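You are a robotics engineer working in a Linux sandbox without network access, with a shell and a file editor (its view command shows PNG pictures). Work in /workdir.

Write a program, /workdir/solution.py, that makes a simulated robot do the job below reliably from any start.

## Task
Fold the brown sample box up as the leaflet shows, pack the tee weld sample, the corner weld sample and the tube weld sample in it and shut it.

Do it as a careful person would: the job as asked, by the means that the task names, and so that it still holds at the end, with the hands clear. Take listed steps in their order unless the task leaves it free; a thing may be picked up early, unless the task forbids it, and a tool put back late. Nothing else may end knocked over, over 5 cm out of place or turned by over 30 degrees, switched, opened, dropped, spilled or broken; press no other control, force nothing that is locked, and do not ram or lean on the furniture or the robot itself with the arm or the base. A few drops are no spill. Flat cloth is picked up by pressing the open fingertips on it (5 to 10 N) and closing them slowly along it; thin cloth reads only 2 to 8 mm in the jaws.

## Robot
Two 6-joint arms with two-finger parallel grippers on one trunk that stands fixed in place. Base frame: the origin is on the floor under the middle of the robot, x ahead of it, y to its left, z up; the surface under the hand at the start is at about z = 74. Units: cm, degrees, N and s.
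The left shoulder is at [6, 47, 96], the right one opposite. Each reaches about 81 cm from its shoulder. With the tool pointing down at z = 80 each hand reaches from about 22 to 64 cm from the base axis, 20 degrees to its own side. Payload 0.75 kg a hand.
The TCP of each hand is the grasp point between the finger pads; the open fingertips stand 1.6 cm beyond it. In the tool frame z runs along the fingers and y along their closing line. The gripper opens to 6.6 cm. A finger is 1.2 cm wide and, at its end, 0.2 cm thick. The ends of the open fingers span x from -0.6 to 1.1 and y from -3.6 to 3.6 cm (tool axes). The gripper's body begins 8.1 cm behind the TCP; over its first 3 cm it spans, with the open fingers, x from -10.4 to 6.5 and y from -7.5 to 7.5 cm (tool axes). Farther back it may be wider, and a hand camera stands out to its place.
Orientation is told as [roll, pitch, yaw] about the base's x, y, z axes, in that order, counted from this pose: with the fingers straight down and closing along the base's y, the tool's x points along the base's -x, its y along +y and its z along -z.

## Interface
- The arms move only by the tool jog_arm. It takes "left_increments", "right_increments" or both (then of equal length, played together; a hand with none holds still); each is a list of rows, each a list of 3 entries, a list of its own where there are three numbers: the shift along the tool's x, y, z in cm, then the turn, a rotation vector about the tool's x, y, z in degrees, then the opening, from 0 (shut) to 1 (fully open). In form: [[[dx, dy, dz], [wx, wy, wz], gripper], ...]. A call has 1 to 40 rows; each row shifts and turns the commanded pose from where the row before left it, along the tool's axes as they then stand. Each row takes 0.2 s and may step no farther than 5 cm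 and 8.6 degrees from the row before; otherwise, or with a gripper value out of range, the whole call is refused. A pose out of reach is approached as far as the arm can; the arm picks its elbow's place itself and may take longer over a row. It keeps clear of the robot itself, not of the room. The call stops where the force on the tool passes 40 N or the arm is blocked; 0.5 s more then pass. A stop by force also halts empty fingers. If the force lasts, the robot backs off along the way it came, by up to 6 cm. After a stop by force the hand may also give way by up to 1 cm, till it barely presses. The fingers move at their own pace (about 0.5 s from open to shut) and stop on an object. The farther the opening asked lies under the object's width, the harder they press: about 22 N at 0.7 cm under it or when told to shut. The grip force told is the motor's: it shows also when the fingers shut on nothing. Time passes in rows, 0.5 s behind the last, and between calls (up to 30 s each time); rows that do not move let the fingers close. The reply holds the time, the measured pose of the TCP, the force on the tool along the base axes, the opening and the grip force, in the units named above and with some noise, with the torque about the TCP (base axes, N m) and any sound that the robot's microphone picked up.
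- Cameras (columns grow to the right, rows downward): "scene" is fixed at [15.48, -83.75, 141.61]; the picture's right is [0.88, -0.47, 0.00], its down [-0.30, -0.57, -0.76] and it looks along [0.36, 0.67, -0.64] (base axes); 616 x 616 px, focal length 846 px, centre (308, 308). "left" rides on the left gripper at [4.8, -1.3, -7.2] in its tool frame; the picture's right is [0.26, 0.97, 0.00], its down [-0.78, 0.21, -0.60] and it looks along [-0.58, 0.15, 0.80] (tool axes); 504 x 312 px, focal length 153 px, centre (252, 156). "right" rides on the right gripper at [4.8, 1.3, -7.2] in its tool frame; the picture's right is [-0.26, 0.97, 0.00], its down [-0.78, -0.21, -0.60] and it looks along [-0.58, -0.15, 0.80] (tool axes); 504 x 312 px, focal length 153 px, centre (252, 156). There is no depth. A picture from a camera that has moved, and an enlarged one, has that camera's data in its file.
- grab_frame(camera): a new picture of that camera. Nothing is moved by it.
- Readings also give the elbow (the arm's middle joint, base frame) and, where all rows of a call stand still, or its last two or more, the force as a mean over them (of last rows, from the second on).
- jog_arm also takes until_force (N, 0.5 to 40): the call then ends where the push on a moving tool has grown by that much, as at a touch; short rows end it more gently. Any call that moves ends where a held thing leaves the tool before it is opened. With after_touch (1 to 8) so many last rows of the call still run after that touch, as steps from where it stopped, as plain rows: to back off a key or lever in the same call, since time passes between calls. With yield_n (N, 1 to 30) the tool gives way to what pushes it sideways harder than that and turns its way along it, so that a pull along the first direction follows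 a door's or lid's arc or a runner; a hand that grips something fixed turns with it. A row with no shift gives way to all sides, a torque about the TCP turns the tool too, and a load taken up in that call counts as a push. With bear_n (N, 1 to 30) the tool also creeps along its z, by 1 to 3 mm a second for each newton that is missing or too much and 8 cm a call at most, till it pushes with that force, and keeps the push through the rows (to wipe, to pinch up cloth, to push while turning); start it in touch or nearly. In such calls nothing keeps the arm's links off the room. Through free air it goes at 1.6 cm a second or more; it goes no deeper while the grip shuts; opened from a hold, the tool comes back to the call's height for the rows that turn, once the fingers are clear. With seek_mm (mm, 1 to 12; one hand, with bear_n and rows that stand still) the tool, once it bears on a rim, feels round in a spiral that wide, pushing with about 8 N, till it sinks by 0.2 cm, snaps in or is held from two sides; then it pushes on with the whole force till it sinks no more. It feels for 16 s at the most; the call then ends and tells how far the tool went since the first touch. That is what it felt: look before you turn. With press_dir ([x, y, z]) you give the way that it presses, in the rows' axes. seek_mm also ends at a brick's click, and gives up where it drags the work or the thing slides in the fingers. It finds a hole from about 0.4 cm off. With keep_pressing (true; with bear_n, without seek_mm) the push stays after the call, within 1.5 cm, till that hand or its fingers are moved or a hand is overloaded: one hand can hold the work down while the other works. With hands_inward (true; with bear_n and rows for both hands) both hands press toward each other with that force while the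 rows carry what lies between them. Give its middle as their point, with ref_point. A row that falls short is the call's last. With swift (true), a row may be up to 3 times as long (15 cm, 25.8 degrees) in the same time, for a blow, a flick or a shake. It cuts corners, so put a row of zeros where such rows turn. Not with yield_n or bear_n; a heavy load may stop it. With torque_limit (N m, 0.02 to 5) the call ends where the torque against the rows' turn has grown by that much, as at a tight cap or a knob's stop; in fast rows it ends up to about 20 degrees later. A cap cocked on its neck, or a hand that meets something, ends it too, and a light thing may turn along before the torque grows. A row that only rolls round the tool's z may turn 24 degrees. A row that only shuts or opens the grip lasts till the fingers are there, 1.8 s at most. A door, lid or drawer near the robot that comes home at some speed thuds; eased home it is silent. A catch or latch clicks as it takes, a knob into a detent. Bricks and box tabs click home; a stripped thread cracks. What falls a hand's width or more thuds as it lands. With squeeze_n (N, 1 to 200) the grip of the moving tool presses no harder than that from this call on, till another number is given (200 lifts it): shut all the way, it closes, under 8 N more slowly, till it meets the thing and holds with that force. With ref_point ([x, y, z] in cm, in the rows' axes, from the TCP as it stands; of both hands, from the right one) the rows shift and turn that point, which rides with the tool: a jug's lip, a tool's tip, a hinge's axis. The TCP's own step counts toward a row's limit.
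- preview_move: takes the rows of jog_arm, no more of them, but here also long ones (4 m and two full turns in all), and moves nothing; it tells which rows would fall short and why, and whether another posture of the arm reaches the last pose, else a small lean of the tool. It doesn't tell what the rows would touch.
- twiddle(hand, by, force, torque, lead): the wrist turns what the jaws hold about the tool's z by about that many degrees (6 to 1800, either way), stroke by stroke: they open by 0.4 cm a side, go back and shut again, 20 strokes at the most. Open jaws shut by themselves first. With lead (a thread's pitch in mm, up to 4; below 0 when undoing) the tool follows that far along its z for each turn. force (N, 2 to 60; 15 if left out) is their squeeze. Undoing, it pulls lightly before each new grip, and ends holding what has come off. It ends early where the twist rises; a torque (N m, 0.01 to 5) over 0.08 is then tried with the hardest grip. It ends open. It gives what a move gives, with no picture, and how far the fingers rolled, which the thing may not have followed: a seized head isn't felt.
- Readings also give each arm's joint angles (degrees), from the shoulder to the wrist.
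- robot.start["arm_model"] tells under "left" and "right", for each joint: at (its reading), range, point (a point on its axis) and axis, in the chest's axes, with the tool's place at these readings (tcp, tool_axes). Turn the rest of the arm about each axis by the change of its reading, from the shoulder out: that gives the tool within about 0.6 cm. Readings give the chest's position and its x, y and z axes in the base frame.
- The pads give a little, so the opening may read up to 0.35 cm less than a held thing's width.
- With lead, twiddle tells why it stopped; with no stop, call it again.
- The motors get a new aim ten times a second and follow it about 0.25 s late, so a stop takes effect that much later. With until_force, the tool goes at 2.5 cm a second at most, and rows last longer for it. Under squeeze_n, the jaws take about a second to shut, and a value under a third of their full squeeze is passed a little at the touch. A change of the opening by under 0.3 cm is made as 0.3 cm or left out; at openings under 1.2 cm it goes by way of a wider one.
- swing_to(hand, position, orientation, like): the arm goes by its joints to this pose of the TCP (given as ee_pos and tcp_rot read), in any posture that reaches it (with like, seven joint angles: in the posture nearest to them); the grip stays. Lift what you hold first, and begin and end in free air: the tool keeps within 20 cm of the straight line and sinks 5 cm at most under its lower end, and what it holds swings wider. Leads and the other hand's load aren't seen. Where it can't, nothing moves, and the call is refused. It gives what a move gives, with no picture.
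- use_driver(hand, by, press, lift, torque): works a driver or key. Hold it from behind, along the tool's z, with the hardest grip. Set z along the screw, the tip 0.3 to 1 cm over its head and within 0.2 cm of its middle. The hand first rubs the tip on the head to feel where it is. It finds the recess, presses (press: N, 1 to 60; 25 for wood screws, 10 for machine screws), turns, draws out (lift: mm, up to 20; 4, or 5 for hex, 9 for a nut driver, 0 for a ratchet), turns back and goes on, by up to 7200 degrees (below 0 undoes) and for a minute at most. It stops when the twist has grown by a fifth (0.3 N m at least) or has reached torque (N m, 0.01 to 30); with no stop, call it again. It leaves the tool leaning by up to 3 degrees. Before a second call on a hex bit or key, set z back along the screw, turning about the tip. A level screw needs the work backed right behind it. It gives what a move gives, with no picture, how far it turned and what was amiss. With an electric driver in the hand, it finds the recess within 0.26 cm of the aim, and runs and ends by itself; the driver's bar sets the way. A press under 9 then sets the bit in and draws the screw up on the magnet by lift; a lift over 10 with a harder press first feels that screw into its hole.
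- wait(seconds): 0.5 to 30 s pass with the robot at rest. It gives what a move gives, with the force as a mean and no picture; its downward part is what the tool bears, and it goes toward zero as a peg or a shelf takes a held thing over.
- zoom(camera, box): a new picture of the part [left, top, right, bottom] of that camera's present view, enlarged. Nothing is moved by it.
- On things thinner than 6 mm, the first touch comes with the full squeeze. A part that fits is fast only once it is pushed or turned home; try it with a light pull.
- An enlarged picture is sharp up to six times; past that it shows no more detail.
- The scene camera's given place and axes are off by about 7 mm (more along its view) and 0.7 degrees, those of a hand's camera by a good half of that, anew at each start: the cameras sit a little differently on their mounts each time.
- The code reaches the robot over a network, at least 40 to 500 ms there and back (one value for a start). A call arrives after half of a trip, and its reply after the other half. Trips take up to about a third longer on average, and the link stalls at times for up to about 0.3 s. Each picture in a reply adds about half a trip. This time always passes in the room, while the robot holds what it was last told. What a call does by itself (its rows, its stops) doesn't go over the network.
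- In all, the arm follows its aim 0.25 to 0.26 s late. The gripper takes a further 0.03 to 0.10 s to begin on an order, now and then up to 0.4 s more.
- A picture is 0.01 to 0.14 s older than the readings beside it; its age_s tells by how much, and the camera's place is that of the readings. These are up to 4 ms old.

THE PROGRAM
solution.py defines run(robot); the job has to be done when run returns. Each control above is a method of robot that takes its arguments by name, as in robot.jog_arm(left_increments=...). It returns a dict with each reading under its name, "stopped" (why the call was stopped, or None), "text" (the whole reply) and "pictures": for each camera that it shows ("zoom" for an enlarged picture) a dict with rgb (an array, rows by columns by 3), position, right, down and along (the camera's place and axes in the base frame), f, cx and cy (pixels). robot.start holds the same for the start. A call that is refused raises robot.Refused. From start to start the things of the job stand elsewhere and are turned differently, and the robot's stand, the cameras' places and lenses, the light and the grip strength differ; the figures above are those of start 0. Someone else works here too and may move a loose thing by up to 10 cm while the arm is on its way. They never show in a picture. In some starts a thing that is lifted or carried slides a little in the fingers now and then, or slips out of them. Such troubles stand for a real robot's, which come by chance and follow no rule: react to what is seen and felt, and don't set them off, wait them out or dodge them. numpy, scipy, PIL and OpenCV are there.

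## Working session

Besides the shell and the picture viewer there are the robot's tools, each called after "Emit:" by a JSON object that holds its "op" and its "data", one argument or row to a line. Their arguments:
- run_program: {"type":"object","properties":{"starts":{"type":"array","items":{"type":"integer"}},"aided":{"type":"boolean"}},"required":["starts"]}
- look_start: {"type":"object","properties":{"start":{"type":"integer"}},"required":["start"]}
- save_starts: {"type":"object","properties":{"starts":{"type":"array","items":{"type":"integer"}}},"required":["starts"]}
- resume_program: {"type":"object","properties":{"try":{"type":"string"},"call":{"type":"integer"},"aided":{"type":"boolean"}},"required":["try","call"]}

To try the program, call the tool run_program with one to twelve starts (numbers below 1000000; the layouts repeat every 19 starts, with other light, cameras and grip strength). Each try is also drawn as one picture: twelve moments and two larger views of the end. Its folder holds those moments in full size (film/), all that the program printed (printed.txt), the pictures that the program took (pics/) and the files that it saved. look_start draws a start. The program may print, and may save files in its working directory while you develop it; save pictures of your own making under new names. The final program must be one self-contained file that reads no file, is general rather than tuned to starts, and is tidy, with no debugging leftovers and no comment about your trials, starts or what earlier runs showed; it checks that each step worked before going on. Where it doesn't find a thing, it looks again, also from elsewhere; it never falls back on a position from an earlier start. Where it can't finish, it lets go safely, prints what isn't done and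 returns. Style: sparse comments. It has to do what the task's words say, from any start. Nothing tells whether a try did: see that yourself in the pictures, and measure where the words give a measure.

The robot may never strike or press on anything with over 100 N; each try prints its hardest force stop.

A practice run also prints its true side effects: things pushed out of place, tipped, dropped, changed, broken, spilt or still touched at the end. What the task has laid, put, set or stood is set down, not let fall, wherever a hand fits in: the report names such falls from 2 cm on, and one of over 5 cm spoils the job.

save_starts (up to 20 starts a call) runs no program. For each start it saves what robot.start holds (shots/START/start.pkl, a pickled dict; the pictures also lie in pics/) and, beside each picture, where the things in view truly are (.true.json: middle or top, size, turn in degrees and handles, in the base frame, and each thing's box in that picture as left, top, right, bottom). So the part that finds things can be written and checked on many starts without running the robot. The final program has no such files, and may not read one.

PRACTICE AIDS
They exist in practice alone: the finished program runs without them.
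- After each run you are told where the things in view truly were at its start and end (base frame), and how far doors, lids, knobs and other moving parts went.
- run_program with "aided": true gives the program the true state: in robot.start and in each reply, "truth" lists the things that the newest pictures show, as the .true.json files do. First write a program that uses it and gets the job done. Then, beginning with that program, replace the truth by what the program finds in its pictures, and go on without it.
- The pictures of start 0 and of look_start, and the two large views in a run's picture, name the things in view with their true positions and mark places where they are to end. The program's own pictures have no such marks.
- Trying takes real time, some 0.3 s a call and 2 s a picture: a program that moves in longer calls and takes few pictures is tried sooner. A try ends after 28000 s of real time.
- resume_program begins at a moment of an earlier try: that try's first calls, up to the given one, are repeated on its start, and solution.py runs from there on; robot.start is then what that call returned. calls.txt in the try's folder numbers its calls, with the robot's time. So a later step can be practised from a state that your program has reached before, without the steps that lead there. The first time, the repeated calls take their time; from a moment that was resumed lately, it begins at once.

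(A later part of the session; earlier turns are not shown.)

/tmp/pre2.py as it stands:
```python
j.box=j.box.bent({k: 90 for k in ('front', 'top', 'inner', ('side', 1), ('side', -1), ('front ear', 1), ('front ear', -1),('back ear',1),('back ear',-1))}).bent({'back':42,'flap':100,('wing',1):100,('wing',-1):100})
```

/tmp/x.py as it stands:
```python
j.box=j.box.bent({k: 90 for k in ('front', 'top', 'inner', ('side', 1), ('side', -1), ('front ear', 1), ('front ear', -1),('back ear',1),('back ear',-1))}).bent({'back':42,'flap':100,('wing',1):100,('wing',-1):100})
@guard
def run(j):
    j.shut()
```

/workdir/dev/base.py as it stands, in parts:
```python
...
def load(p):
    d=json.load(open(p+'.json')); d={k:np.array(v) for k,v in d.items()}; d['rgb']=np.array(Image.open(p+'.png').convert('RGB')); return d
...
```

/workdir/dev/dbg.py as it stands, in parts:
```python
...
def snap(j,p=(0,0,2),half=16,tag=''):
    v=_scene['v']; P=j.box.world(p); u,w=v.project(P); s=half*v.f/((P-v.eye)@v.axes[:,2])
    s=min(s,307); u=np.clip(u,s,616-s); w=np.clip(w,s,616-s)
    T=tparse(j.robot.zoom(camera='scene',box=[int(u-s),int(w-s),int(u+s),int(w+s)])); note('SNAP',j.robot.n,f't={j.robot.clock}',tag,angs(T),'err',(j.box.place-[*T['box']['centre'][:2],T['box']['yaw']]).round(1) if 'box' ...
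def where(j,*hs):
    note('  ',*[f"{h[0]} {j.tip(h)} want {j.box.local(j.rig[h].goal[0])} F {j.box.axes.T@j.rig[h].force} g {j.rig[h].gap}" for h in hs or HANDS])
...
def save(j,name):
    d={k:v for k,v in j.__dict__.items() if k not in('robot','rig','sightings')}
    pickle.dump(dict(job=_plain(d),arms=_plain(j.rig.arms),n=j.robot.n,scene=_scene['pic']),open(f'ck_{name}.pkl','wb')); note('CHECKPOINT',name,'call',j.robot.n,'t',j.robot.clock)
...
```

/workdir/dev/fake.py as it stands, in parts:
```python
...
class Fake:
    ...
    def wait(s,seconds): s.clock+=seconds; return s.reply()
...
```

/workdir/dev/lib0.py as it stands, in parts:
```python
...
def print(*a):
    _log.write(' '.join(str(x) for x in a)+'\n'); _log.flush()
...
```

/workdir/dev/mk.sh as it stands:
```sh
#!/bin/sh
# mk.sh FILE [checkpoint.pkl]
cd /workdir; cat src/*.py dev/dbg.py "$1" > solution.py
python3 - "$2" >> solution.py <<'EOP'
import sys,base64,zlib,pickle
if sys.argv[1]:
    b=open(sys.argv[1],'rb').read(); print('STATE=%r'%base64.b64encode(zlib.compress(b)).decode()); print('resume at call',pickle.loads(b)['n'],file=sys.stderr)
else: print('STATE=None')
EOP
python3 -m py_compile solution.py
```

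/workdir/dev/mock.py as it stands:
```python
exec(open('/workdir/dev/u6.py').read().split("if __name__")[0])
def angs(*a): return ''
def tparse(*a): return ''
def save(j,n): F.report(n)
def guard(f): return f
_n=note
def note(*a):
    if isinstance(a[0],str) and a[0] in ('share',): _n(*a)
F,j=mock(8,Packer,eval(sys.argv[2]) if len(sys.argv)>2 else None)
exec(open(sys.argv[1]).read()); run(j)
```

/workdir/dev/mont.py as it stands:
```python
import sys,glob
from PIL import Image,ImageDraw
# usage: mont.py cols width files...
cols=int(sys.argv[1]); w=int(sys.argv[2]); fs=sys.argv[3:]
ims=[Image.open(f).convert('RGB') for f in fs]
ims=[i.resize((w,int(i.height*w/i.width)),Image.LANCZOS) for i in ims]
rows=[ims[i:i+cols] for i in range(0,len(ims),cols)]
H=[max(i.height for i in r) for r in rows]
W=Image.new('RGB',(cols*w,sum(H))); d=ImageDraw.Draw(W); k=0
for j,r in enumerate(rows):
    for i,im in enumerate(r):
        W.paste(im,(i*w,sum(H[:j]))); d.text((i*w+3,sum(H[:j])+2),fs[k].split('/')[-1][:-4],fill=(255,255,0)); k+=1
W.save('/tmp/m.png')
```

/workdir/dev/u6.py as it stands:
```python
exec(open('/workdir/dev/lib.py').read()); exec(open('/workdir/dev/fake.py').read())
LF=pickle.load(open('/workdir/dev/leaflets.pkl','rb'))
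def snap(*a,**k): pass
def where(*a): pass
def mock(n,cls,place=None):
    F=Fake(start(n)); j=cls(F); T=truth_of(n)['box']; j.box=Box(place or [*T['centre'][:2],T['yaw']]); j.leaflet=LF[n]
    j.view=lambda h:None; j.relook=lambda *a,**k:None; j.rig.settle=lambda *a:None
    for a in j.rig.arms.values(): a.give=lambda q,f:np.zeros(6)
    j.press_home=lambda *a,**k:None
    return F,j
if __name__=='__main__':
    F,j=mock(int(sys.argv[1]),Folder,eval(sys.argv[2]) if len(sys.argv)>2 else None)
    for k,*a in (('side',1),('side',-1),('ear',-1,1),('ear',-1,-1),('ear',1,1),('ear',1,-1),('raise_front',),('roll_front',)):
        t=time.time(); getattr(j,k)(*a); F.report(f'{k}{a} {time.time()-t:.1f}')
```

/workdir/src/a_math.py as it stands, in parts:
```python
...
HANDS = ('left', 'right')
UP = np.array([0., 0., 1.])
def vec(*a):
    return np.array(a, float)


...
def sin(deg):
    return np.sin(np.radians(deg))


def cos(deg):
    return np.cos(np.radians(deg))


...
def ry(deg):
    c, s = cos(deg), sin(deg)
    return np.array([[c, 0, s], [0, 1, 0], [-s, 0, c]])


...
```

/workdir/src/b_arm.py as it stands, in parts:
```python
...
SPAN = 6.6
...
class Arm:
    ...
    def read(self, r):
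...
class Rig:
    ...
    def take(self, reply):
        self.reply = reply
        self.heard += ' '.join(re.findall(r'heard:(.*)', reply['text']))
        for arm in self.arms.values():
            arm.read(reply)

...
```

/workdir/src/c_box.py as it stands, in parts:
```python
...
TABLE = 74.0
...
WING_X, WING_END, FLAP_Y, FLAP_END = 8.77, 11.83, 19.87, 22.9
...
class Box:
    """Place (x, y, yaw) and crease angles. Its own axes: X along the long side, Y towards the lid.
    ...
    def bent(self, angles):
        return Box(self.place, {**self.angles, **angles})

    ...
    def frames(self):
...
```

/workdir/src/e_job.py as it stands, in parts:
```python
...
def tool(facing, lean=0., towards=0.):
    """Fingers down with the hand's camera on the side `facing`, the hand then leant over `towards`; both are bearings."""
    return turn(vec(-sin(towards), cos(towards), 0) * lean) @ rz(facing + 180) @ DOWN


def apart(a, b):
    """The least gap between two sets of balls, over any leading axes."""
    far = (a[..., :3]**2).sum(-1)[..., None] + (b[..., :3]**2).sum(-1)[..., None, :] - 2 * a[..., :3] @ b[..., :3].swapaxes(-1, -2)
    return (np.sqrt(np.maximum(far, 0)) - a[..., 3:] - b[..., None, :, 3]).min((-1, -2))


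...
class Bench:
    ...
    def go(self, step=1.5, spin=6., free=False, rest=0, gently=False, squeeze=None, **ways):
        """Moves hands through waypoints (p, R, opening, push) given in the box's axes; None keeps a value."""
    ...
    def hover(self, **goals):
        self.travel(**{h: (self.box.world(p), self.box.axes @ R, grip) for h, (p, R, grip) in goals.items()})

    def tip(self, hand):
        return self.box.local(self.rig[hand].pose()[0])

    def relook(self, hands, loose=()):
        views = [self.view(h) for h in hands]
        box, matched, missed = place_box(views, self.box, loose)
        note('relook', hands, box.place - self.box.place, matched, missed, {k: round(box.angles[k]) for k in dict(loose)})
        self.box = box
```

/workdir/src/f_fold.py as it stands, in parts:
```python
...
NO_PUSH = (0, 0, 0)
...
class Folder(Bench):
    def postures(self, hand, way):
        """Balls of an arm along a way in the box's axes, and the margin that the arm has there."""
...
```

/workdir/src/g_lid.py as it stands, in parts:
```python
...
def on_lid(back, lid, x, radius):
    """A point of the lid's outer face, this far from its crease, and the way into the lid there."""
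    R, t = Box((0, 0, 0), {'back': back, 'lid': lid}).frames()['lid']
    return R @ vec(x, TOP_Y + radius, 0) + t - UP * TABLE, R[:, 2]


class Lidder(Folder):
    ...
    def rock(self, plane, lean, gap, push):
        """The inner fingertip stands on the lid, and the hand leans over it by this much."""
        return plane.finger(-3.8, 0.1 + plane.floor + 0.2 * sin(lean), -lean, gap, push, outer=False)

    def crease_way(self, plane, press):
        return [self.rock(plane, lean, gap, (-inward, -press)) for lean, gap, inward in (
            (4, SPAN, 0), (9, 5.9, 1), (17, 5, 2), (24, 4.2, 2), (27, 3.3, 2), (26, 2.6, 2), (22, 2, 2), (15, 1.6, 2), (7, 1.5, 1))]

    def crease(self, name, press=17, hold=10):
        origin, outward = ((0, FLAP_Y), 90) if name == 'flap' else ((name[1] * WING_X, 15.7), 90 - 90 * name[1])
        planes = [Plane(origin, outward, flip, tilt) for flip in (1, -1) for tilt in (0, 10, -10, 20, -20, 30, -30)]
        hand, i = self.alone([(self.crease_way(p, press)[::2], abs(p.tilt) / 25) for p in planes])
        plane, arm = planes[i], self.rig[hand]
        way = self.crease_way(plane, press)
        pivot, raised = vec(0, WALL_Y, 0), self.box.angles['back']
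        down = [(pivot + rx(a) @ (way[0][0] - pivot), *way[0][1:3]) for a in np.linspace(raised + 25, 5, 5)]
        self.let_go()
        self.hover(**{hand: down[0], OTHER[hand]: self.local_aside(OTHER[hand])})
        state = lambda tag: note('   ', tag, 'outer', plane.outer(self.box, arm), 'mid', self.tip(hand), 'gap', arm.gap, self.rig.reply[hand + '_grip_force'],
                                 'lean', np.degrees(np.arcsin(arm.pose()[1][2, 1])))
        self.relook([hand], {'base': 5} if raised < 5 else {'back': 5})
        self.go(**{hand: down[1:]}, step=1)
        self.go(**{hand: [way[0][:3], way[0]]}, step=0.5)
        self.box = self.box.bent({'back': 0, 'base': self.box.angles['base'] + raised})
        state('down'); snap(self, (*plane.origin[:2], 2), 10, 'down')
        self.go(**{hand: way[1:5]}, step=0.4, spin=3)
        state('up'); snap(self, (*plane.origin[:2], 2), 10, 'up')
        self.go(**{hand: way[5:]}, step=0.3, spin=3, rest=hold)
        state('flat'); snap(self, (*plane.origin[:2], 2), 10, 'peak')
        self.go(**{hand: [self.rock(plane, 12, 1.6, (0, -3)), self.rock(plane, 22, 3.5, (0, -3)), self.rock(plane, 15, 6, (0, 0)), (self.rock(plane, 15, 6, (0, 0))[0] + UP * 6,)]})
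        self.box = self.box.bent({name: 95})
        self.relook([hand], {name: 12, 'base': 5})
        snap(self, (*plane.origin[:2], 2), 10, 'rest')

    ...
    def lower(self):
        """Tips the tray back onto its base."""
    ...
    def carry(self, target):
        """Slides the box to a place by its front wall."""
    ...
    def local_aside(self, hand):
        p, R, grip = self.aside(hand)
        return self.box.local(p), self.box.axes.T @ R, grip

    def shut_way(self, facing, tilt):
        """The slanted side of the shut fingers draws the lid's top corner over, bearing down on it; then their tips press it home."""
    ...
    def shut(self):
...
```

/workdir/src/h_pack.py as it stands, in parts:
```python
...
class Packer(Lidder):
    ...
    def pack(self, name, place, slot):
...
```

View /tmp/m.png

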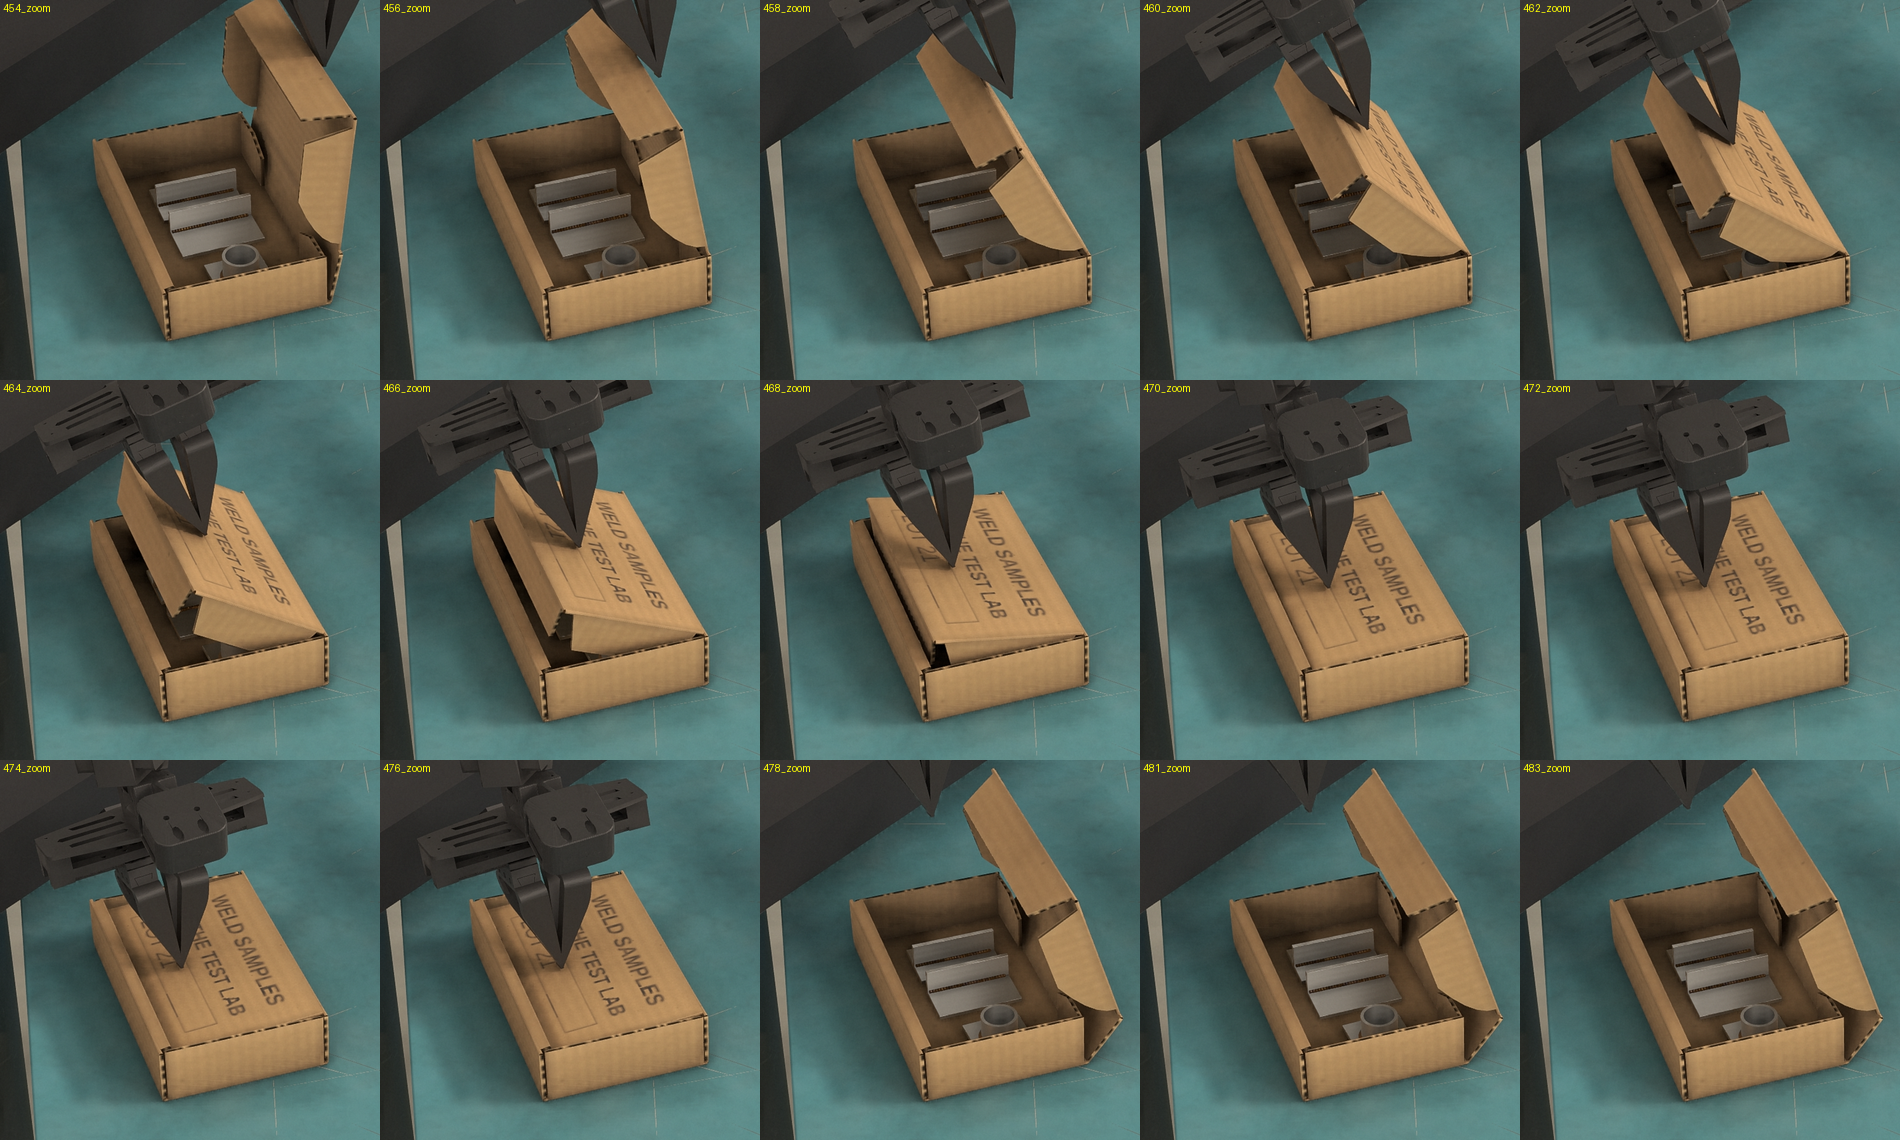

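```bash
cd /workdir; python3 - <<'E'
import json
t=json.load(open('shots/8/pics/000_scene.true.json'))
print(t.keys())
for x in t['things']:
    if any(k in x['name'] for k in ('lid','inside','inner')) or x['name']=='brown sample box': print(x)
print({k:v for k,v in t.items() if k!='things'})
E
ls *.png dev/*.png /tmp/*.png 2>/dev/null; ls runs | head -20
```

```text
dict_keys(['time_s', 'things'])
{'name': 'brown sample box', 'centre': [36.2, -3.8, 74.1], 'size': [18.3, 11.3, 0.3], 'yaw': -35.0, 'tilt': 0, 'foot_top_z': [74.0, 74.3], 'box': [216, 323, 322, 410]}
{'name': 'brown sample box inside', 'top': [36.3, -3.6, 74.3], 'size': [15.6, 7.6], 'yaw': -35.0}
{'name': 'brown sample box inner wall', 'centre': [29.1, -13.7, 74.1], 'handles': [[28.5, -14.6, 74.1]], 'moves': 'turns', 'axis': [-0.82, 0.58, 0.0], 'pivot': [30.2, -12.1, 74.1], 'now': -0.0, 'shut_open': [90.0, 0.0], 'box': [165, 343, 215, 421]}
{'name': 'brown sample box left lid wing', 'centre': [36.6, 14.3, 74.1], 'handles': [[36.4, 15.5, 74.1]], 'moves': 'turns', 'axis': [0.58, 0.82, 0.0], 'pivot': [37.6, 13.3, 74.1], 'now': 0.0, 'shut_open': [90.0, 0.0], 'box': [311, 300, 362, 319]}
{'time_s': 0.0}
/tmp/all.png
/tmp/b.png
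/tmp/m.png
/tmp/m1.png
/tmp/m2.png
/tmp/p.png
/tmp/rect.png
/tmp/s.png
002_start1
003_start14
004_start10
005_start7
006_start7
007_start7
008_start16
008_start7
009_start16
009_start7
010_start16
011_start16
012_start16
013_start16
014_start16
015_start16
016_start16
017_start16
018_start16
019_start16
```

```bash
cd /workdir; ls runs/002_start1/pics runs/003_start14/pics runs/004_start10/pics runs/005_start7/pics | head -80; cat runs/070_start8/printed.txt | head -20; tail -5 runs/070_start8/calls.txt | cut -c1-300
```

```text
runs/002_start1/pics:
000_left.json
000_left.png
000_right.json
000_right.png
000_scene.json
000_scene.png
001_zoom.json
001_zoom.png
002_zoom.json
002_zoom.png
003_zoom.json
003_zoom.png
004_zoom.json
004_zoom.png
005_zoom.json
005_zoom.png
006_zoom.json
006_zoom.png
007_zoom.json
007_zoom.png
008_zoom.json
008_zoom.png

runs/003_start14/pics:
000_left.json
000_left.png
000_right.json
000_right.png
000_scene.json
000_scene.png
001_zoom.json
001_zoom.png
002_zoom.json
002_zoom.png
003_zoom.json
003_zoom.png
004_zoom.json
004_zoom.png
005_zoom.json
005_zoom.png
006_zoom.json
006_zoom.png
007_zoom.json
007_zoom.png
008_zoom.json
008_zoom.png
009_zoom.json
009_zoom.png
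010_zoom.json
010_zoom.png
011_zoom.json
011_zoom.png
012_zoom.json
012_zoom.png

runs/004_start10/pics:
000_left.json
000_left.png
000_right.json
000_right.png
000_scene.json
000_scene.png
001_zoom.json
001_zoom.png
002_zoom.json
002_zoom.png
003_zoom.json
003_zoom.png
004_zoom.json
004_zoom.png
005_zoom.json
005_zoom.png
006_zoom.json
006_zoom.png
007_zoom.json
007_zoom.png
008_zoom.json
008_zoom.png
009_zoom.json
421 679.7 s wait
422 679.8 s zoom
423 690.5 s wait
424 690.6 s zoom
425 701.3 s wait
```

```bash
cd /workdir; python3 dev/mont.py 5 400 runs/002_start1/pics/*zoom.png runs/003_start14/pics/*zoom.png
```

```text
(no output)
```

View /tmp/m.png

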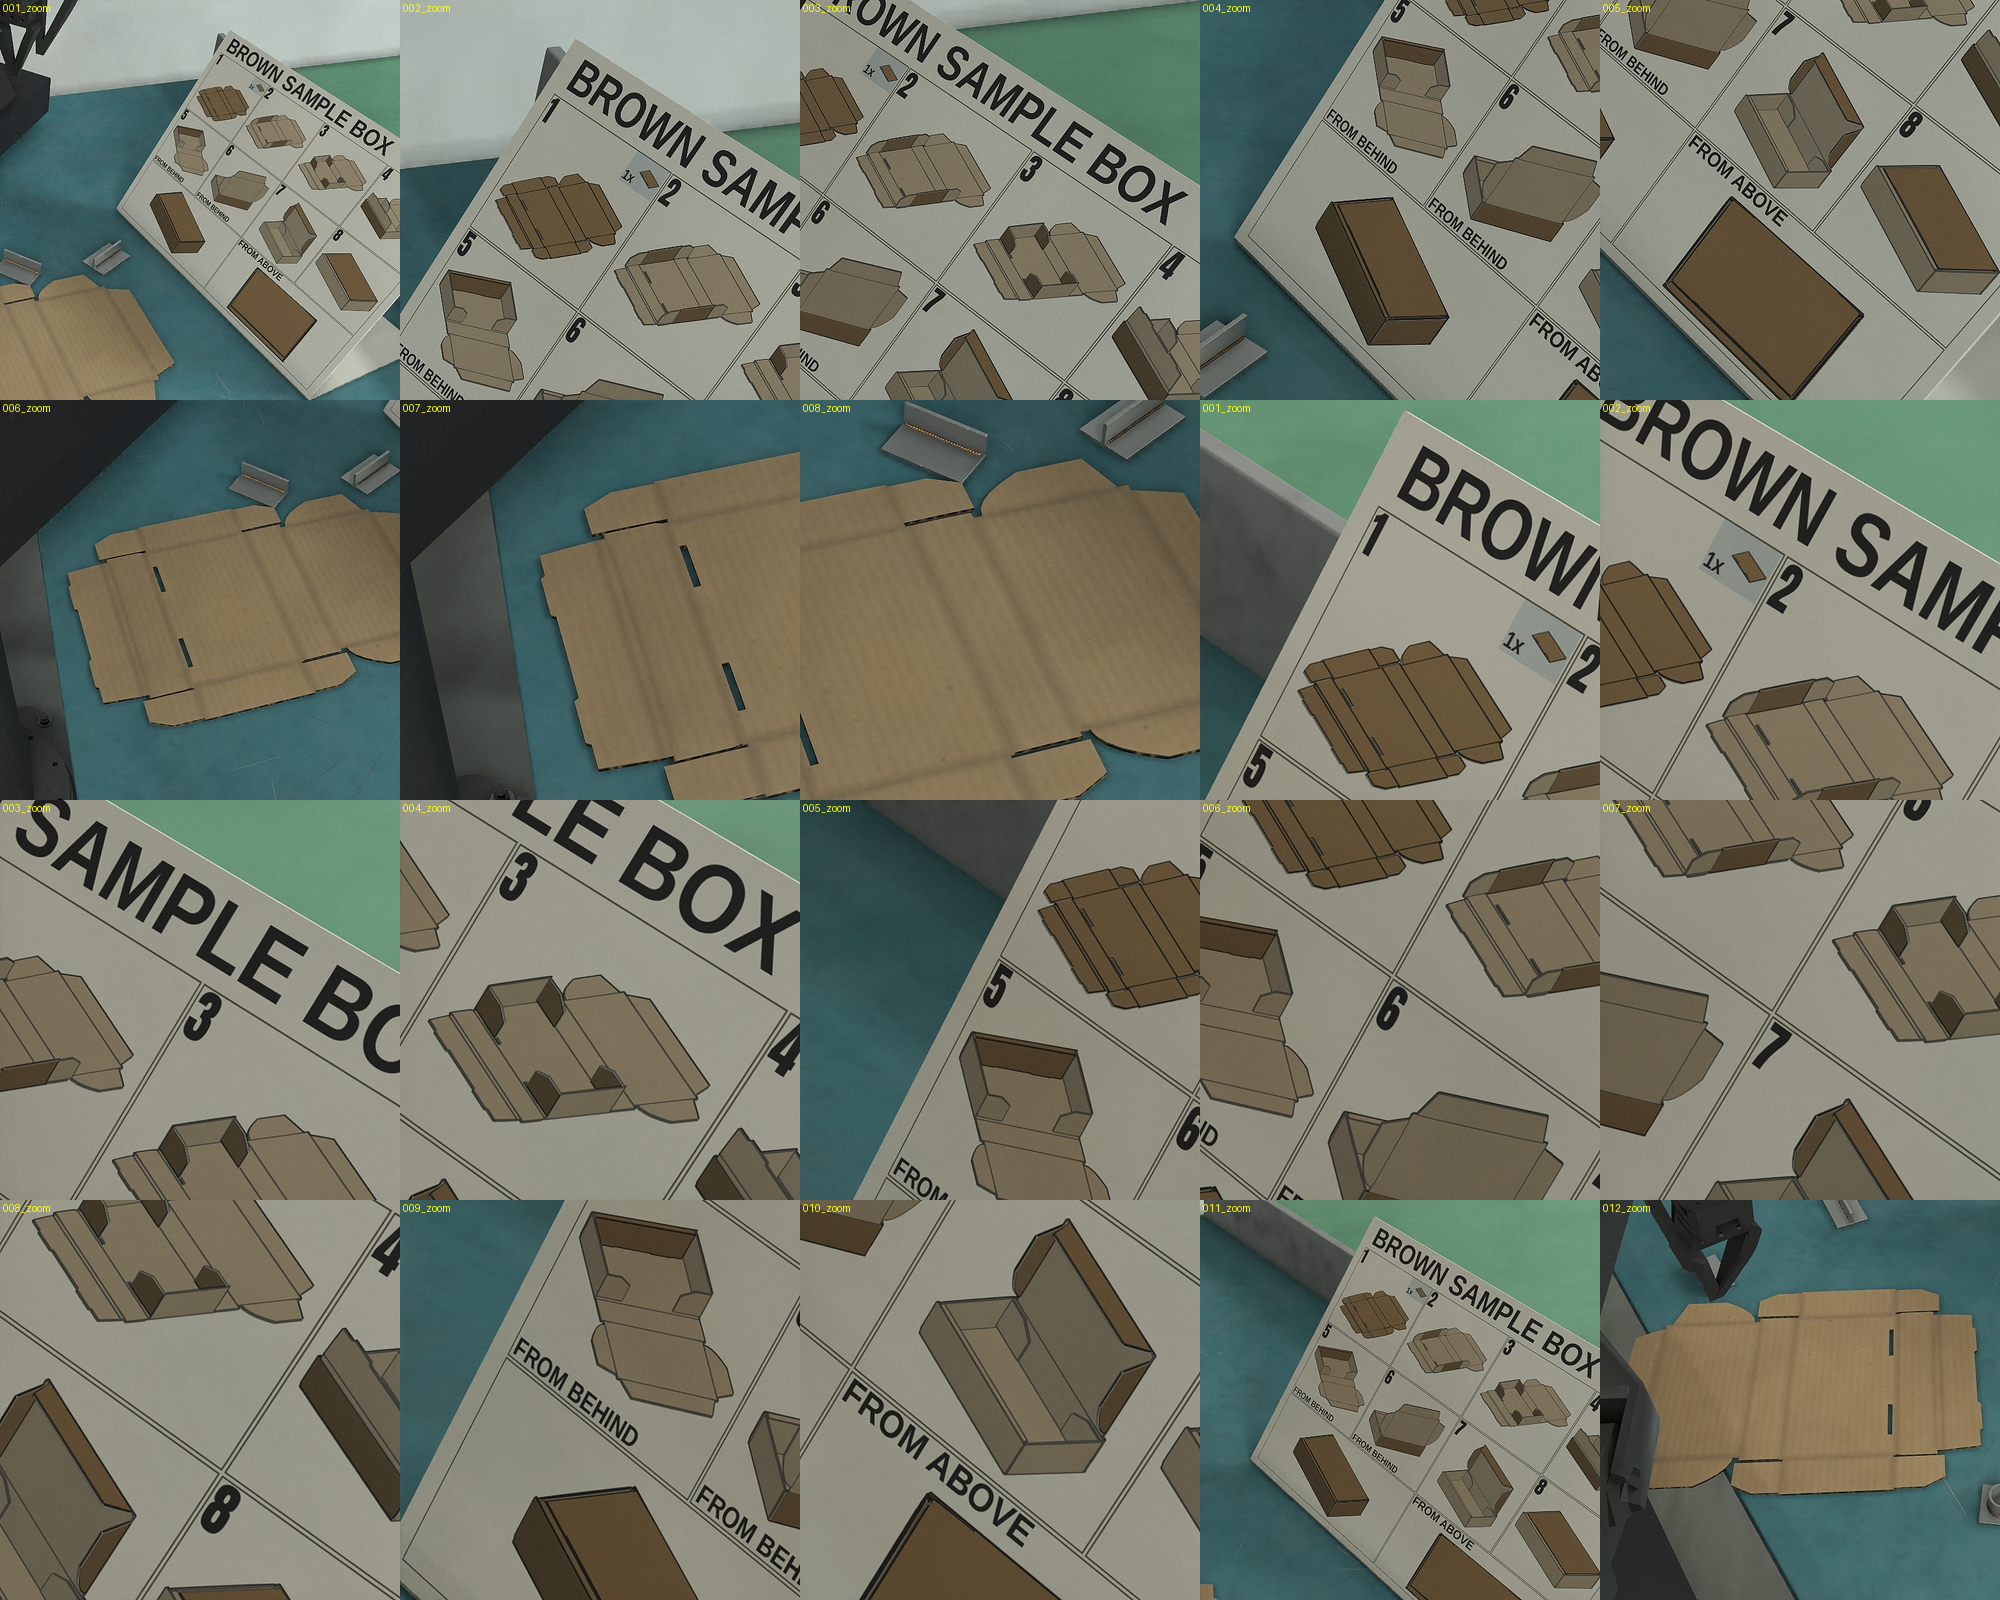

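```bash
cd /workdir; python3 - <<'E'
s=open('src/g_lid.py').read()
s=s.replace("def crease(self, name, press=17, hold=10):","def crease(self, name, press=17, hold=10, upto=9):")
s=s.replace("        way = self.crease_way(plane, press)\n","        way = self.crease_way(plane, press)[:upto]\n")
s=s.replace("self.go(**{hand: way[5:]}, step=0.3, spin=3, rest=hold)","self.go(**{hand: way[5:] or way[-1:]}, step=0.3, spin=3, rest=hold)")
s=s.replace("[self.rock(plane, 12, 1.6, (0, -3)), self.rock(plane, 22, 3.5, (0, -3)),","[self.rock(plane, 12, 1.6, (0, -3))] * (upto > 8) + [self.rock(plane, 22, 3.5, (0, -3)),")
open('src/g_lid.py','w').write(s)
E
grep -n "share\|SNAP\|CHECK" runs/069_start8/log.txt | sed -E 's/(ls|rs|lfe|rfe|lbe|rbe|fw|wt|iw)=[0-9]+ //g' | head -24;  grep -n "SNAP\|CHECK" runs/068_start8/log.txt | sed -E 's/(ls|rs|lfe|rfe|lbe|rbe|fw|wt|iw)=[0-9]+ //g' | sed -n 14,40p
cat > dev/f3.py <<'E'
@guard
def run(j):
    j.crease(('wing',1),upto=7); save(j,'w'); j.crease('flap',upto=UPTO); j.lower(); j.carry((34,-2,-33))
    for name,p,slot in (('tee',(39.3,24.3,-35),-5),('corner',(23.4,19.5,99),0),('tube',(62.4,-18.5,59),5)): j.pack(name,p,slot)
    j.relook(HANDS); save(j,'packed')
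    if UPTO>6: j.shut()
UPTO=7
E
dev/mk.sh dev/f3.py runs/068_start8/ck_c-1.pkl
```

```text
1:share left 13 1.8
4:SNAP 330 t=528.7 down bw=39 lw=97 rw=86 fl=33 box=[34.1, -11.7]-42 TILT 39 err [-1.3 -1.5  0.2]
6:SNAP 332 t=531.5 up bw=39 lw=97 rw=86 fl=107 box=[34.1, -11.7]-42 TILT 39 err [-1.3 -1.5  0.2]
8:SNAP 335 t=545.0 peak bw=39 lw=97 rw=86 fl=172 box=[33.7, -11.8]-42 TILT 39 err [-0.9 -1.4  0.2]
10:SNAP 338 t=548.4 rest bw=39 lw=97 rw=86 fl=103 box=[33.8, -12.7]-41 TILT 39 err [-1.2 -1.6 -0.6]
11:share right 8 2.6
14:SNAP 343 t=555.9 down bw=39 lw=97 rw=86 fl=103 box=[33.7, -12.7]-41 TILT 39 err [-1.7 -1.2 -2.6]
16:SNAP 345 t=558.8 up bw=39 lw=97 rw=124 fl=103 box=[33.4, -12.8]-42 TILT 39 err [-1.4 -1.1 -1.6]
18:SNAP 347 t=563.6 peak bw=39 lw=97 rw=172 fl=103 box=[32.9, -12.6]-41 TILT 39 err [-0.9 -1.3 -2.6]
20:SNAP 350 t=567.0 rest bw=39 lw=97 rw=101 fl=103 box=[33.1, -12.3]-41 TILT 39 err [-1.7 -1.8 -0.9]
21:CHECKPOINT creased call 350 t 567.0
22:share right 26 3.0
24:SNAP 355 t=574.5 lowered bw=40 rw=100 box=[32.2, -13.3]-41 err [-0.2 -0.3 -2.2]
25:CHECKPOINT down call 355 t 574.5
26:share right 5 3.0
29:SNAP 363 t=586.9 carried bw=40 rw=100 box=[34.4, -1.7]-32 err [-0.4 -0.5 -0.9]
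30:CHECKPOINT C call 363 t 586.9
33:SNAP 373 t=602.2 tee bw=40 lw=97 fl=103 box=[34.4, -1.7]-32 err [-0.4 -0.5 -0.9]
36:SNAP 383 t=616.4 corner bw=40 lw=97 box=[34.5, -1.8]-33 err [-0.5 -0.4  0.1]
39:SNAP 393 t=634.0 tube bw=40 rw=100 box=[34.2, -1.7]-34 err [-0.2 -0.5  1.1]
40:CHECKPOINT packed call 393 t 634.0
41:share left 7 2.62
42:SNAP 396 t=644.8 0 bw=69 lid=4 lw=97 rw=100 fl=103 box=[32.2, -4.4]-35 err [1.8 2.2 2.1]
44:SNAP 398 t=647.2 1 bw=84 lid=6 lw=97 rw=100 fl=103 box=[32.2, -4.5]-35 err [1.8 2.3 2.1]
35:SNAP 284 t=461.9 rest bw=43 lid=-2 lw=53 fl=1 box=[33.0, -12.4]-41 err [-0.6 -0.3 -0.5]
36:CHECKPOINT b-1 call 284 t 461.9
40:SNAP 292 t=474.6 at bw=43 lid=-2 lw=53 rw=53 fl=1 box=[33.0, -12.5]-41 err [-0.6 -0.4 -0.3]
42:SNAP 294 t=476.2 shut bw=40 lid=2 lw=53 rw=53 fl=32 box=[32.9, -12.5]-41 err [-0.5 -0.4 -0.3]
44:SNAP 296 t=478.6 peak bw=38 lid=3 lw=53 rw=53 fl=69 box=[32.9, -12.5]-41 err [-0.5 -0.5 -0.3]
47:SNAP 300 t=482.3 rest bw=38 lid=1 lw=53 fl=33 box=[32.9, -12.5]-41 err [-0.5 -0.6 -0.2]
48:CHECKPOINT bl call 300 t 482.3
52:SNAP 306 t=493.5 down bw=38 lw=53 rw=53 fl=33 box=[33.7, -11.6]-41 TILT 38 err [-1.2 -1.4 -1.3]
54:SNAP 308 t=496.4 up bw=38 lw=53 rw=100 fl=33 box=[33.6, -11.8]-41 TILT 38 err [-1.1 -1.2 -1.3]
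56:SNAP 310 t=501.0 peak bw=38 lw=53 rw=153 fl=33 box=[33.6, -11.8]-41 TILT 38 err [-1.1 -1.2 -1.3]
58:SNAP 313 t=503.8 rest bw=38 lw=53 rw=86 fl=33 box=[33.6, -11.3]-41 TILT 38 err [-1.4 -1.1 -1.9]
59:CHECKPOINT c1 call 313 t 503.8
63:SNAP 318 t=509.8 down bw=38 lw=53 rw=86 fl=33 box=[33.6, -11.3]-41 TILT 38 err [-1.7 -1.8 -1.9]
65:SNAP 320 t=512.6 up bw=38 lw=112 rw=86 fl=33 box=[33.5, -11.5]-41 TILT 39 err [-1.6 -1.6 -1.9]
67:SNAP 322 t=517.2 peak bw=38 lw=172 rw=86 fl=33 box=[33.5, -11.5]-41 TILT 39 err [-1.6 -1.6 -1.9]
69:SNAP 325 t=520.1 rest bw=39 lw=97 rw=86 fl=33 box=[34.1, -11.6]-42 TILT 39 err [-1.3 -1.7  0.1]
70:CHECKPOINT c-1 call 325 t 520.1
74:SNAP 330 t=528.4 down bw=39 lw=97 rw=86 fl=33 box=[34.2, -11.8]-42 TILT 39 err [-1.4 -1.4  0.2]
76:SNAP 332 t=531.4 up bw=39 lw=97 rw=86 fl=85 box=[34.1, -11.8]-42 TILT 39 err [-1.3 -1.4  0.2]
78:SNAP 334 t=536.0 peak bw=39 lw=97 rw=86 fl=131 box=[33.8, -12.1]-41 TILT 39 err [-1.  -1.1 -0.8]
80:SNAP 337 t=538.9 rest bw=40 lw=97 rw=86 fl=72 box=[33.8, -13.3]-41 TILT 39 err [-1.2 -1.5 -0.4]
81:CHECKPOINT cl call 337 t 538.9
84:SNAP 342 t=547.3 lowered bw=40 rw=86 box=[32.9, -14.3]-41 err [-0.3 -0.3 -1.8]
85:CHECKPOINT down call 342 t 547.3
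89:SNAP 350 t=559.6 carried bw=40 lw=97 box=[34.8, 0.1]-32 err [-0.3 -0.5 -0.9]
90:CHECKPOINT C call 350 t 559.6
93:SNAP 357 t=576.5 0 bw=57 lid=2 lw=97 rw=86 fl=72 box=[34.6, -0.3]-32 TILT 12 err [-0.1  0.3 -0.8]resume at call 325
```

Emit:
{"op": "resume_program", "data": {
  "try": "068_start8",
  "call": 325,
  "aided": true
}}

```text
start 8: the program ran to its end; ended at 689 s after 101 calls; force stops 0; side effects: none; picture: runs/071_start8/film.png
truly, at the start (base frame, cm): brown sample box middle [36.2, -3.8, 74.1], turned -35.0 degrees; tee weld sample middle [39.6, 24.8, 75.0], turned -35.0 degrees; brown sample box inside top [36.3, -3.6, 74.3], turned -35.0 degrees; corner weld sample middle [23.7, 20.0, 75.0], turned 99.0 degrees; tube weld sample middle [62.7, -18.0, 75.0], turned 59.0 degrees; brown sample box right front ear middle [40.7, -16.5, 74.1], turned to -0.0 degrees (shut 90.0, open 0.0); brown sample box right side middle [45.2, -10.2, 74.1], turned to 0.0 degrees (shut 90.0, open 0.0); brown sample box wall top middle [30.4, -11.8, 74.1], turned to -0.0 degrees (shut 90.0, open 0.0); brown sample box front wall middle [31.7, -10.0, 74.1], turned to -0.0 degrees (shut 90.0, open 0.0); brown sample box inner wall middle [29.1, -13.7, 74.1], turned to -0.0 degrees (shut 90.0, open 0.0); brown sample box right back ear middle [49.6, -4.0, 74.1], turned to 0.0 degrees (shut 90.0, open 0.0); brown sample box left lid wing middle [36.6, 14.3, 74.1], turned to 0.0 degrees (shut 90.0, open 0.0); brown sample box left back ear middle [31.5, 8.8, 74.1], turned to 0.0 degrees (shut 90.0, open 0.0); brown sample box back wall middle [40.6, 2.5, 74.1], turned to -0.0 degrees (shut 90.0, open 0.0); brown sample box left front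 ear middle [22.6, -3.7, 74.1], turned to -0.0 degrees (shut 90.0, open 0.0); brown sample box left side middle [27.1, 2.7, 74.1], turned to 0.0 degrees (shut 90.0, open 0.0)
truly, at the end (base frame, cm): brown sample box middle [34.0, -2.5, 74.1], turned -33.0 degrees; tee weld sample middle [30.3, 0.5, 75.3], turned 57.0 degrees; brown sample box inside top [34.1, -2.4, 74.3], turned -33.0 degrees; corner weld sample middle [34.3, -2.3, 75.3], turned 56.0 degrees; tube weld sample middle [38.9, -4.9, 75.3], turned -32.0 degrees; brown sample box lid flap middle [36.6, 1.5, 88.4], turned to 30.2 degrees (shut 90.0, open 0.0); brown sample box lid middle [37.8, 3.3, 82.3], turned to 50.5 degrees (shut 90.0, open 0.0); brown sample box wall top middle [31.0, -7.0, 78.1], turned to 82.2 degrees (shut 90.0, open 0.0); brown sample box right lid wing middle [44.2, -2.6, 82.2], turned to 94.6 degrees (shut 90.0, open 0.0); brown sample box left lid wing middle [29.9, 6.8, 82.2], turned to 96.8 degrees (shut 90.0, open 0.0); brown sample box inner wall middle [31.2, -6.7, 76.2], turned to 96.6 degrees (shut 90.0, open 0.0); brown sample box front wall middle [30.8, -7.3, 76.1], turned to 89.3 degrees (shut 90.0, open 0.0); brown sample box right front ear middle [36.6, -10.6, 76.0], turned to 89.5 degrees (shut 90.0, open 0.0); brown sample box right side middle [41.6, -7.5, 76.1], turned to 91.4 degrees (shut 90.0, open 0.0); brown sample box left side middle [26.3, 2.5, 76.1], turned to 89.4 degrees (shut 90.0, open 0.0); brown sample box back wall middle [37.7, 3.2, 75.7], turned to 51.8 degrees (shut 90.0, open 0.0)
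truly, parts that move: brown sample box right front ear turns from 90 (shut) to 0 (open) degrees: -0 at the start, -0 to 89.5 on the way, 89.5 at the end; brown sample box right side turns from 90 (shut) to 0 (open) degrees: 0 at the start, 0 to 91.4 on the way, 91.4 at the end; brown sample box wall top turns from 90 (shut) to 0 (open) degrees: -0 at the start, -0 to 82.2 on the way, 82.2 at the end; brown sample box front wall turns from 90 (shut) to 0 (open) degrees: -0 at the start, -0 to 89.5 on the way, 89.3 at the end; brown sample box inner wall turns from 90 (shut) to 0 (open) degrees: -0 at the start, -0 to 100 on the way, 96.6 at the end; brown sample box right back ear turns from 90 (shut) to 0 (open) degrees: 0 at the start, 0 to 91.8 on the way, 91.8 at the end; brown sample box left lid wing turns from 90 (shut) to 0 (open) degrees: 0 at the start, 0 to 97.1 on the way, 96.8 at the end; brown sample box left back ear turns from 90 (shut) to 0 (open) degrees: 0 at the start, 0 to 90.3 on the way, 90.3 at the end
```

```bash
cd /workdir; cat > dev/log.sh <<'E'
#!/bin/sh
cd /workdir; d=$(ls -dt runs/* | head -1); echo $d; cat $d/log.txt | sed -E 's/(ls|rs|lfe|rfe|lbe|rbe|fw|wt|iw)=[0-9]+ //g'
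E
chmod +x dev/log.sh; dev/log.sh | grep -v "^   [lr] "
```

```text
runs/071_start8
share right 10 2.2
relook ['right'] [-0.64  0.53 -2.79] 36 10 {'base': 36}
    down outer [2.7  0.61] mid [ 8.21 15.49  0.46] gap 6.53 0.0 lean -2.69
SNAP 330 t=526.5 down bw=39 lw=97 rw=86 fl=33 box=[34.1, -11.6]-42 TILT 39 err [-1.9 -1.2 -2.7]
    up outer [-0.87  1.45] mid [ 6.42 15.19  0.89] gap 3.19 0.1 lean -20.56
SNAP 332 t=529.5 up bw=39 lw=97 rw=129 fl=33 box=[33.9, -11.7]-42 TILT 39 err [-1.7 -1.1 -2.7]
    flat outer [-2.35  0.88] mid [ 5.55 15.15  0.61] gap 1.84 0.2 lean -17.11
SNAP 334 t=533.1 peak bw=39 lw=97 rw=165 fl=33 box=[33.7, -11.7]-42 TILT 39 err [-1.5 -1.1 -2.7]
relook ['right'] [-0.26  0.52 -0.07] 22 9 {('wing', 1): 99, 'base': 36}
SNAP 337 t=536.1 rest bw=39 lw=97 rw=95 fl=33 box=[33.6, -11.3]-41 TILT 39 err [-1.7 -1.  -3.7]
CHECKPOINT w call 337 t 536.1
share left 6 1.8
relook ['left'] [ 0.21 -0.23  3.24] 47 19 {'base': 36}
    down outer [2.83 0.7 ] mid [-0.15 19.41  0.59] gap 6.59 0.8 lean 2.03
SNAP 342 t=544.4 down bw=39 lw=97 rw=95 fl=33 box=[33.6, -11.3]-41 TILT 39 err [-1.5 -1.2 -0.5]
    up outer [0.09 1.71] mid [-0.31 18.5   1.16] gap 3.13 0.0 lean 20.69
SNAP 344 t=547.2 up bw=39 lw=97 rw=95 fl=86 box=[33.4, -12.0]-40 TILT 39 err [-1.3 -0.5 -1.5]
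    flat outer [-1.    1.16] mid [-0.31 17.93  0.87] gap 1.97 1.6 lean 16.94
SNAP 346 t=550.9 peak bw=39 lw=97 rw=95 fl=108 box=[33.3, -12.0]-40 TILT 39 err [-1.2 -0.5 -1.5]
relook ['left'] [ 0.56 -1.12  1.28] 34 13 {'flap': 81, 'base': 36}
SNAP 349 t=553.9 rest bw=39 lw=97 rw=95 fl=59 box=[33.1, -12.8]-40 TILT 39 err [-0.4 -0.8 -0.2]
share right 26 3.0
relook ('left', 'right') [-0.27 -0.56 -0.96] 223 88 {'back': 37, 'lid': 3}
SNAP 354 t=562.1 lowered bw=40 rw=95 box=[32.2, -13.9]-40 err [ 0.2 -0.3 -1.2]
share right 5 3.0
relook ['right'] [-0.54  0.32 -1.89] 4 61 {}
relook ('left', 'right') [ 0.49 -0.46 -0.1 ] 139 7 {}
SNAP 362 t=574.5 carried bw=40 lw=97 box=[34.8, -2.0]-32 err [-0.3 -0.5 -1.1]
pack tee left 12.0
gap 0.22
SNAP 372 t=589.7 tee bw=40 lw=97 box=[34.8, -2.0]-32 err [-0.3 -0.5 -1.1]
pack corner left 8.6
gap 0.27
SNAP 382 t=603.3 corner bw=40 lw=97 box=[34.8, -2.0]-32 err [-0.3 -0.5 -1.1]
pack tube right 10.0
gap 2.38
SNAP 392 t=621.2 tube bw=40 rw=95 box=[34.3, -1.8]-33 err [ 0.2 -0.7 -0.1]
relook ('left', 'right') [-0.2   0.54 -1.64] 268 34 {}
CHECKPOINT packed call 394 t 621.2
share left 7 2.62
SNAP 397 t=632.2 0 bw=79 lid=6 lw=97 rw=95 fl=59 box=[34.2, -1.9]-34 err [ 0.1 -0.  -0.7]
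SNAP 399 t=634.3 1 bw=91 lid=8 lw=97 rw=95 fl=59 box=[34.2, -1.9]-34 err [ 0.1 -0.  -0.7]
SNAP 401 t=636.1 2 bw=91 lid=23 lw=97 rw=95 fl=58 box=[34.2, -1.9]-34 err [ 0.1 -0.  -0.7]
SNAP 403 t=638.1 3 bw=91 lid=38 lw=97 rw=95 fl=58 box=[34.2, -1.9]-33 err [ 0.1 -0.  -1.7]
SNAP 405 t=639.8 4 bw=91 lid=47 lw=97 rw=95 fl=58 box=[34.1, -2.0]-33 err [ 0.2  0.1 -1.7]
SNAP 407 t=641.2 5 bw=91 lid=54 lw=97 rw=95 fl=58 box=[34.1, -2.1]-33 err [ 0.2  0.2 -1.7]
SNAP 409 t=642.7 6 bw=91 lid=63 lw=97 rw=95 fl=58 box=[34.1, -2.1]-33 err [ 0.2  0.2 -1.7]
SNAP 411 t=644.3 7 bw=91 lid=78 lw=97 rw=95 fl=58 box=[34.1, -2.1]-33 err [ 0.2  0.2 -1.7]
SNAP 413 t=645.9 8 bw=91 lid=85 lw=97 rw=95 fl=31 box=[34.1, -2.3]-33 err [ 0.2  0.4 -1.7]
SNAP 415 t=648.1 6 bw=91 lid=86 lw=97 rw=95 fl=15 box=[34.1, -2.3]-33 err [ 0.2  0.4 -1.7]
SNAP 417 t=650.4 12 bw=91 lid=87 lw=97 rw=95 fl=12 box=[34.1, -2.3]-33 err [ 0.2  0.4 -1.7]
SNAP 419 t=652.8 20 bw=91 lid=87 lw=97 rw=95 fl=9 box=[34.0, -2.3]-33 err [ 0.3  0.4 -1.7]
SNAP 421 t=656.6 after bw=52 lid=50 lw=97 rw=95 fl=30 box=[34.0, -2.5]-33 err [ 0.3  0.6 -1.7]
SNAP 423 t=667.5 after bw=52 lid=50 lw=97 rw=95 fl=30 box=[34.0, -2.5]-33 err [ 0.3  0.6 -1.7]
SNAP 425 t=678.3 after bw=52 lid=50 lw=97 rw=95 fl=30 box=[34.0, -2.5]-33 err [ 0.3  0.6 -1.7]
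```

```bash
cd /workdir; cat > dev/f3.py <<'E'
def on_flap(lid, flap, r):
    R, t = Box((0, 0, 0), {'back': 90, 'lid': lid, 'flap': flap}).frames()['flap']
    return R @ vec(0, FLAP_Y + r, 0) + t - UP * TABLE, R[:, 2]
def straddle(lid, radius, lean, gap, facing, tilt, push=(0,0,-2)):
    p, inward = on_lid(90, lid, 0, radius)
    return p - inward * 0.15 + vec(0, cos(lean), -sin(lean)) * gap / 2, tool(facing, lean, 90) @ ry(tilt), gap / SPAN, push
def a_way(j, k):
    return j.shut_way(*k)[:8] + [straddle(*s, *k) for s in ((58, 7, -5, 3), (64, 6, 10, 6.6), (68, 5.5, 28, 6.6), (70, 5.5, 30, 6.2))]
def b_way(facing, lean, towards):
    R = tool(facing, lean, towards)
    way = [(vec(0,-10,9), R, 0, NO_PUSH)]
    for lid, flap, r, f in ((70, 30, 2.4, 0), (70, 60, 2.3, 0.5), (70, 85, 2.3, 2), (70, 104, 2.2, 4)):
        p, inward = on_flap(lid, flap, r)
        way.append((p - inward * 0.3, R, 0, inward * f))
    return way
@guard
def run(j):
    best=(0,)
    for k in product((0,180),(0,15,-15,30,-30)):
        A, ma = j.postures('left', a_way(j,k))
        if ma <= 0: continue
        A = j.postures('left', a_way(j,k)[-1:])[0]
        for kb in product(range(0,360,45),(20,35,50,60),(-130,-110,-90,-70,-50)):
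            B, mb = j.postures('right', b_way(*kb))
            if mb > 0:
                best = max(best, (min(ma,mb,apart(A,B).min(),3)+3-abs(k[1])/40-abs(kb[2]+90)/100-abs(sin(kb[0]))*.3,k,kb))
    note('share',best)
    _,k,kb=best
    a,b=a_way(j,k),b_way(*kb)
    j.hover(left=a[0][:3], right=j.local_aside('right'))
    j.go(left=a[1:8],step=0.7,spin=4); snap(j,(0,0,5),13,'broken'); where(j)
    j.go(left=a[8:],step=0.7,spin=4); j.box=j.box.bent({'back':90,'lid':70}); snap(j,(0,0,5),13,'straddle'); where(j)
    j.hover(right=b[0][:3]); save(j,'ready')
    j.go(right=b[1:],step=0.5,rest=2); snap(j,(0,0,5),13,'pushed'); where(j)
    j.go(left=straddle(78,5.5,30,6.1,*k,(0,0,-5)),right=(b[-1][0]*[1,1,0]+UP*4.7,),step=0.3,rest=1); snap(j,(0,0,5),13,'in'); where(j)
    j.go(left=straddle(83,5.5,30,6.1,*k,(0,0,-7)),step=0.3,rest=1); snap(j,(0,0,5),13,'in'); where(j)
    j.go(right=[(vec(0,-6,5),None,None,NO_PUSH),b[0]]); snap(j,(0,0,5),13,'free'); where(j)
    for f in (6,10,14):
        j.go(left=straddle(90,5.5,30,6.1,*k,(0,0,-f)),step=0.3,rest=3); snap(j,(0,0,5),13,f); where(j)
    save(j,'down')
    j.go(left=[(None,None,1,NO_PUSH),(j.tip('left')+UP*12,)],step=0.8)
    for _ in range(3):
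        snap(j,(0,0,5),13,'after'); j.rig.take(j.robot.wait(seconds=10))
E
cat /tmp/pre2.py dev/f3.py > /tmp/x.py; python3 dev/mock.py /tmp/x.py "(34,-2,-33)"; dev/mk.sh dev/f3.py runs/071_start8/ck_packed.pkl
```

```text
share (np.float64(5.425), (180, -15), (180, 60, -70))
ready          t=19 apart/easeL/easeR/lowL/lowR [10.8 19.  31.7  9.1  7.5]
down           t=33 apart/easeL/easeR/lowL/lowR [ 3.9 21.2 28.7  7.2  3.5]resume at call 394
```

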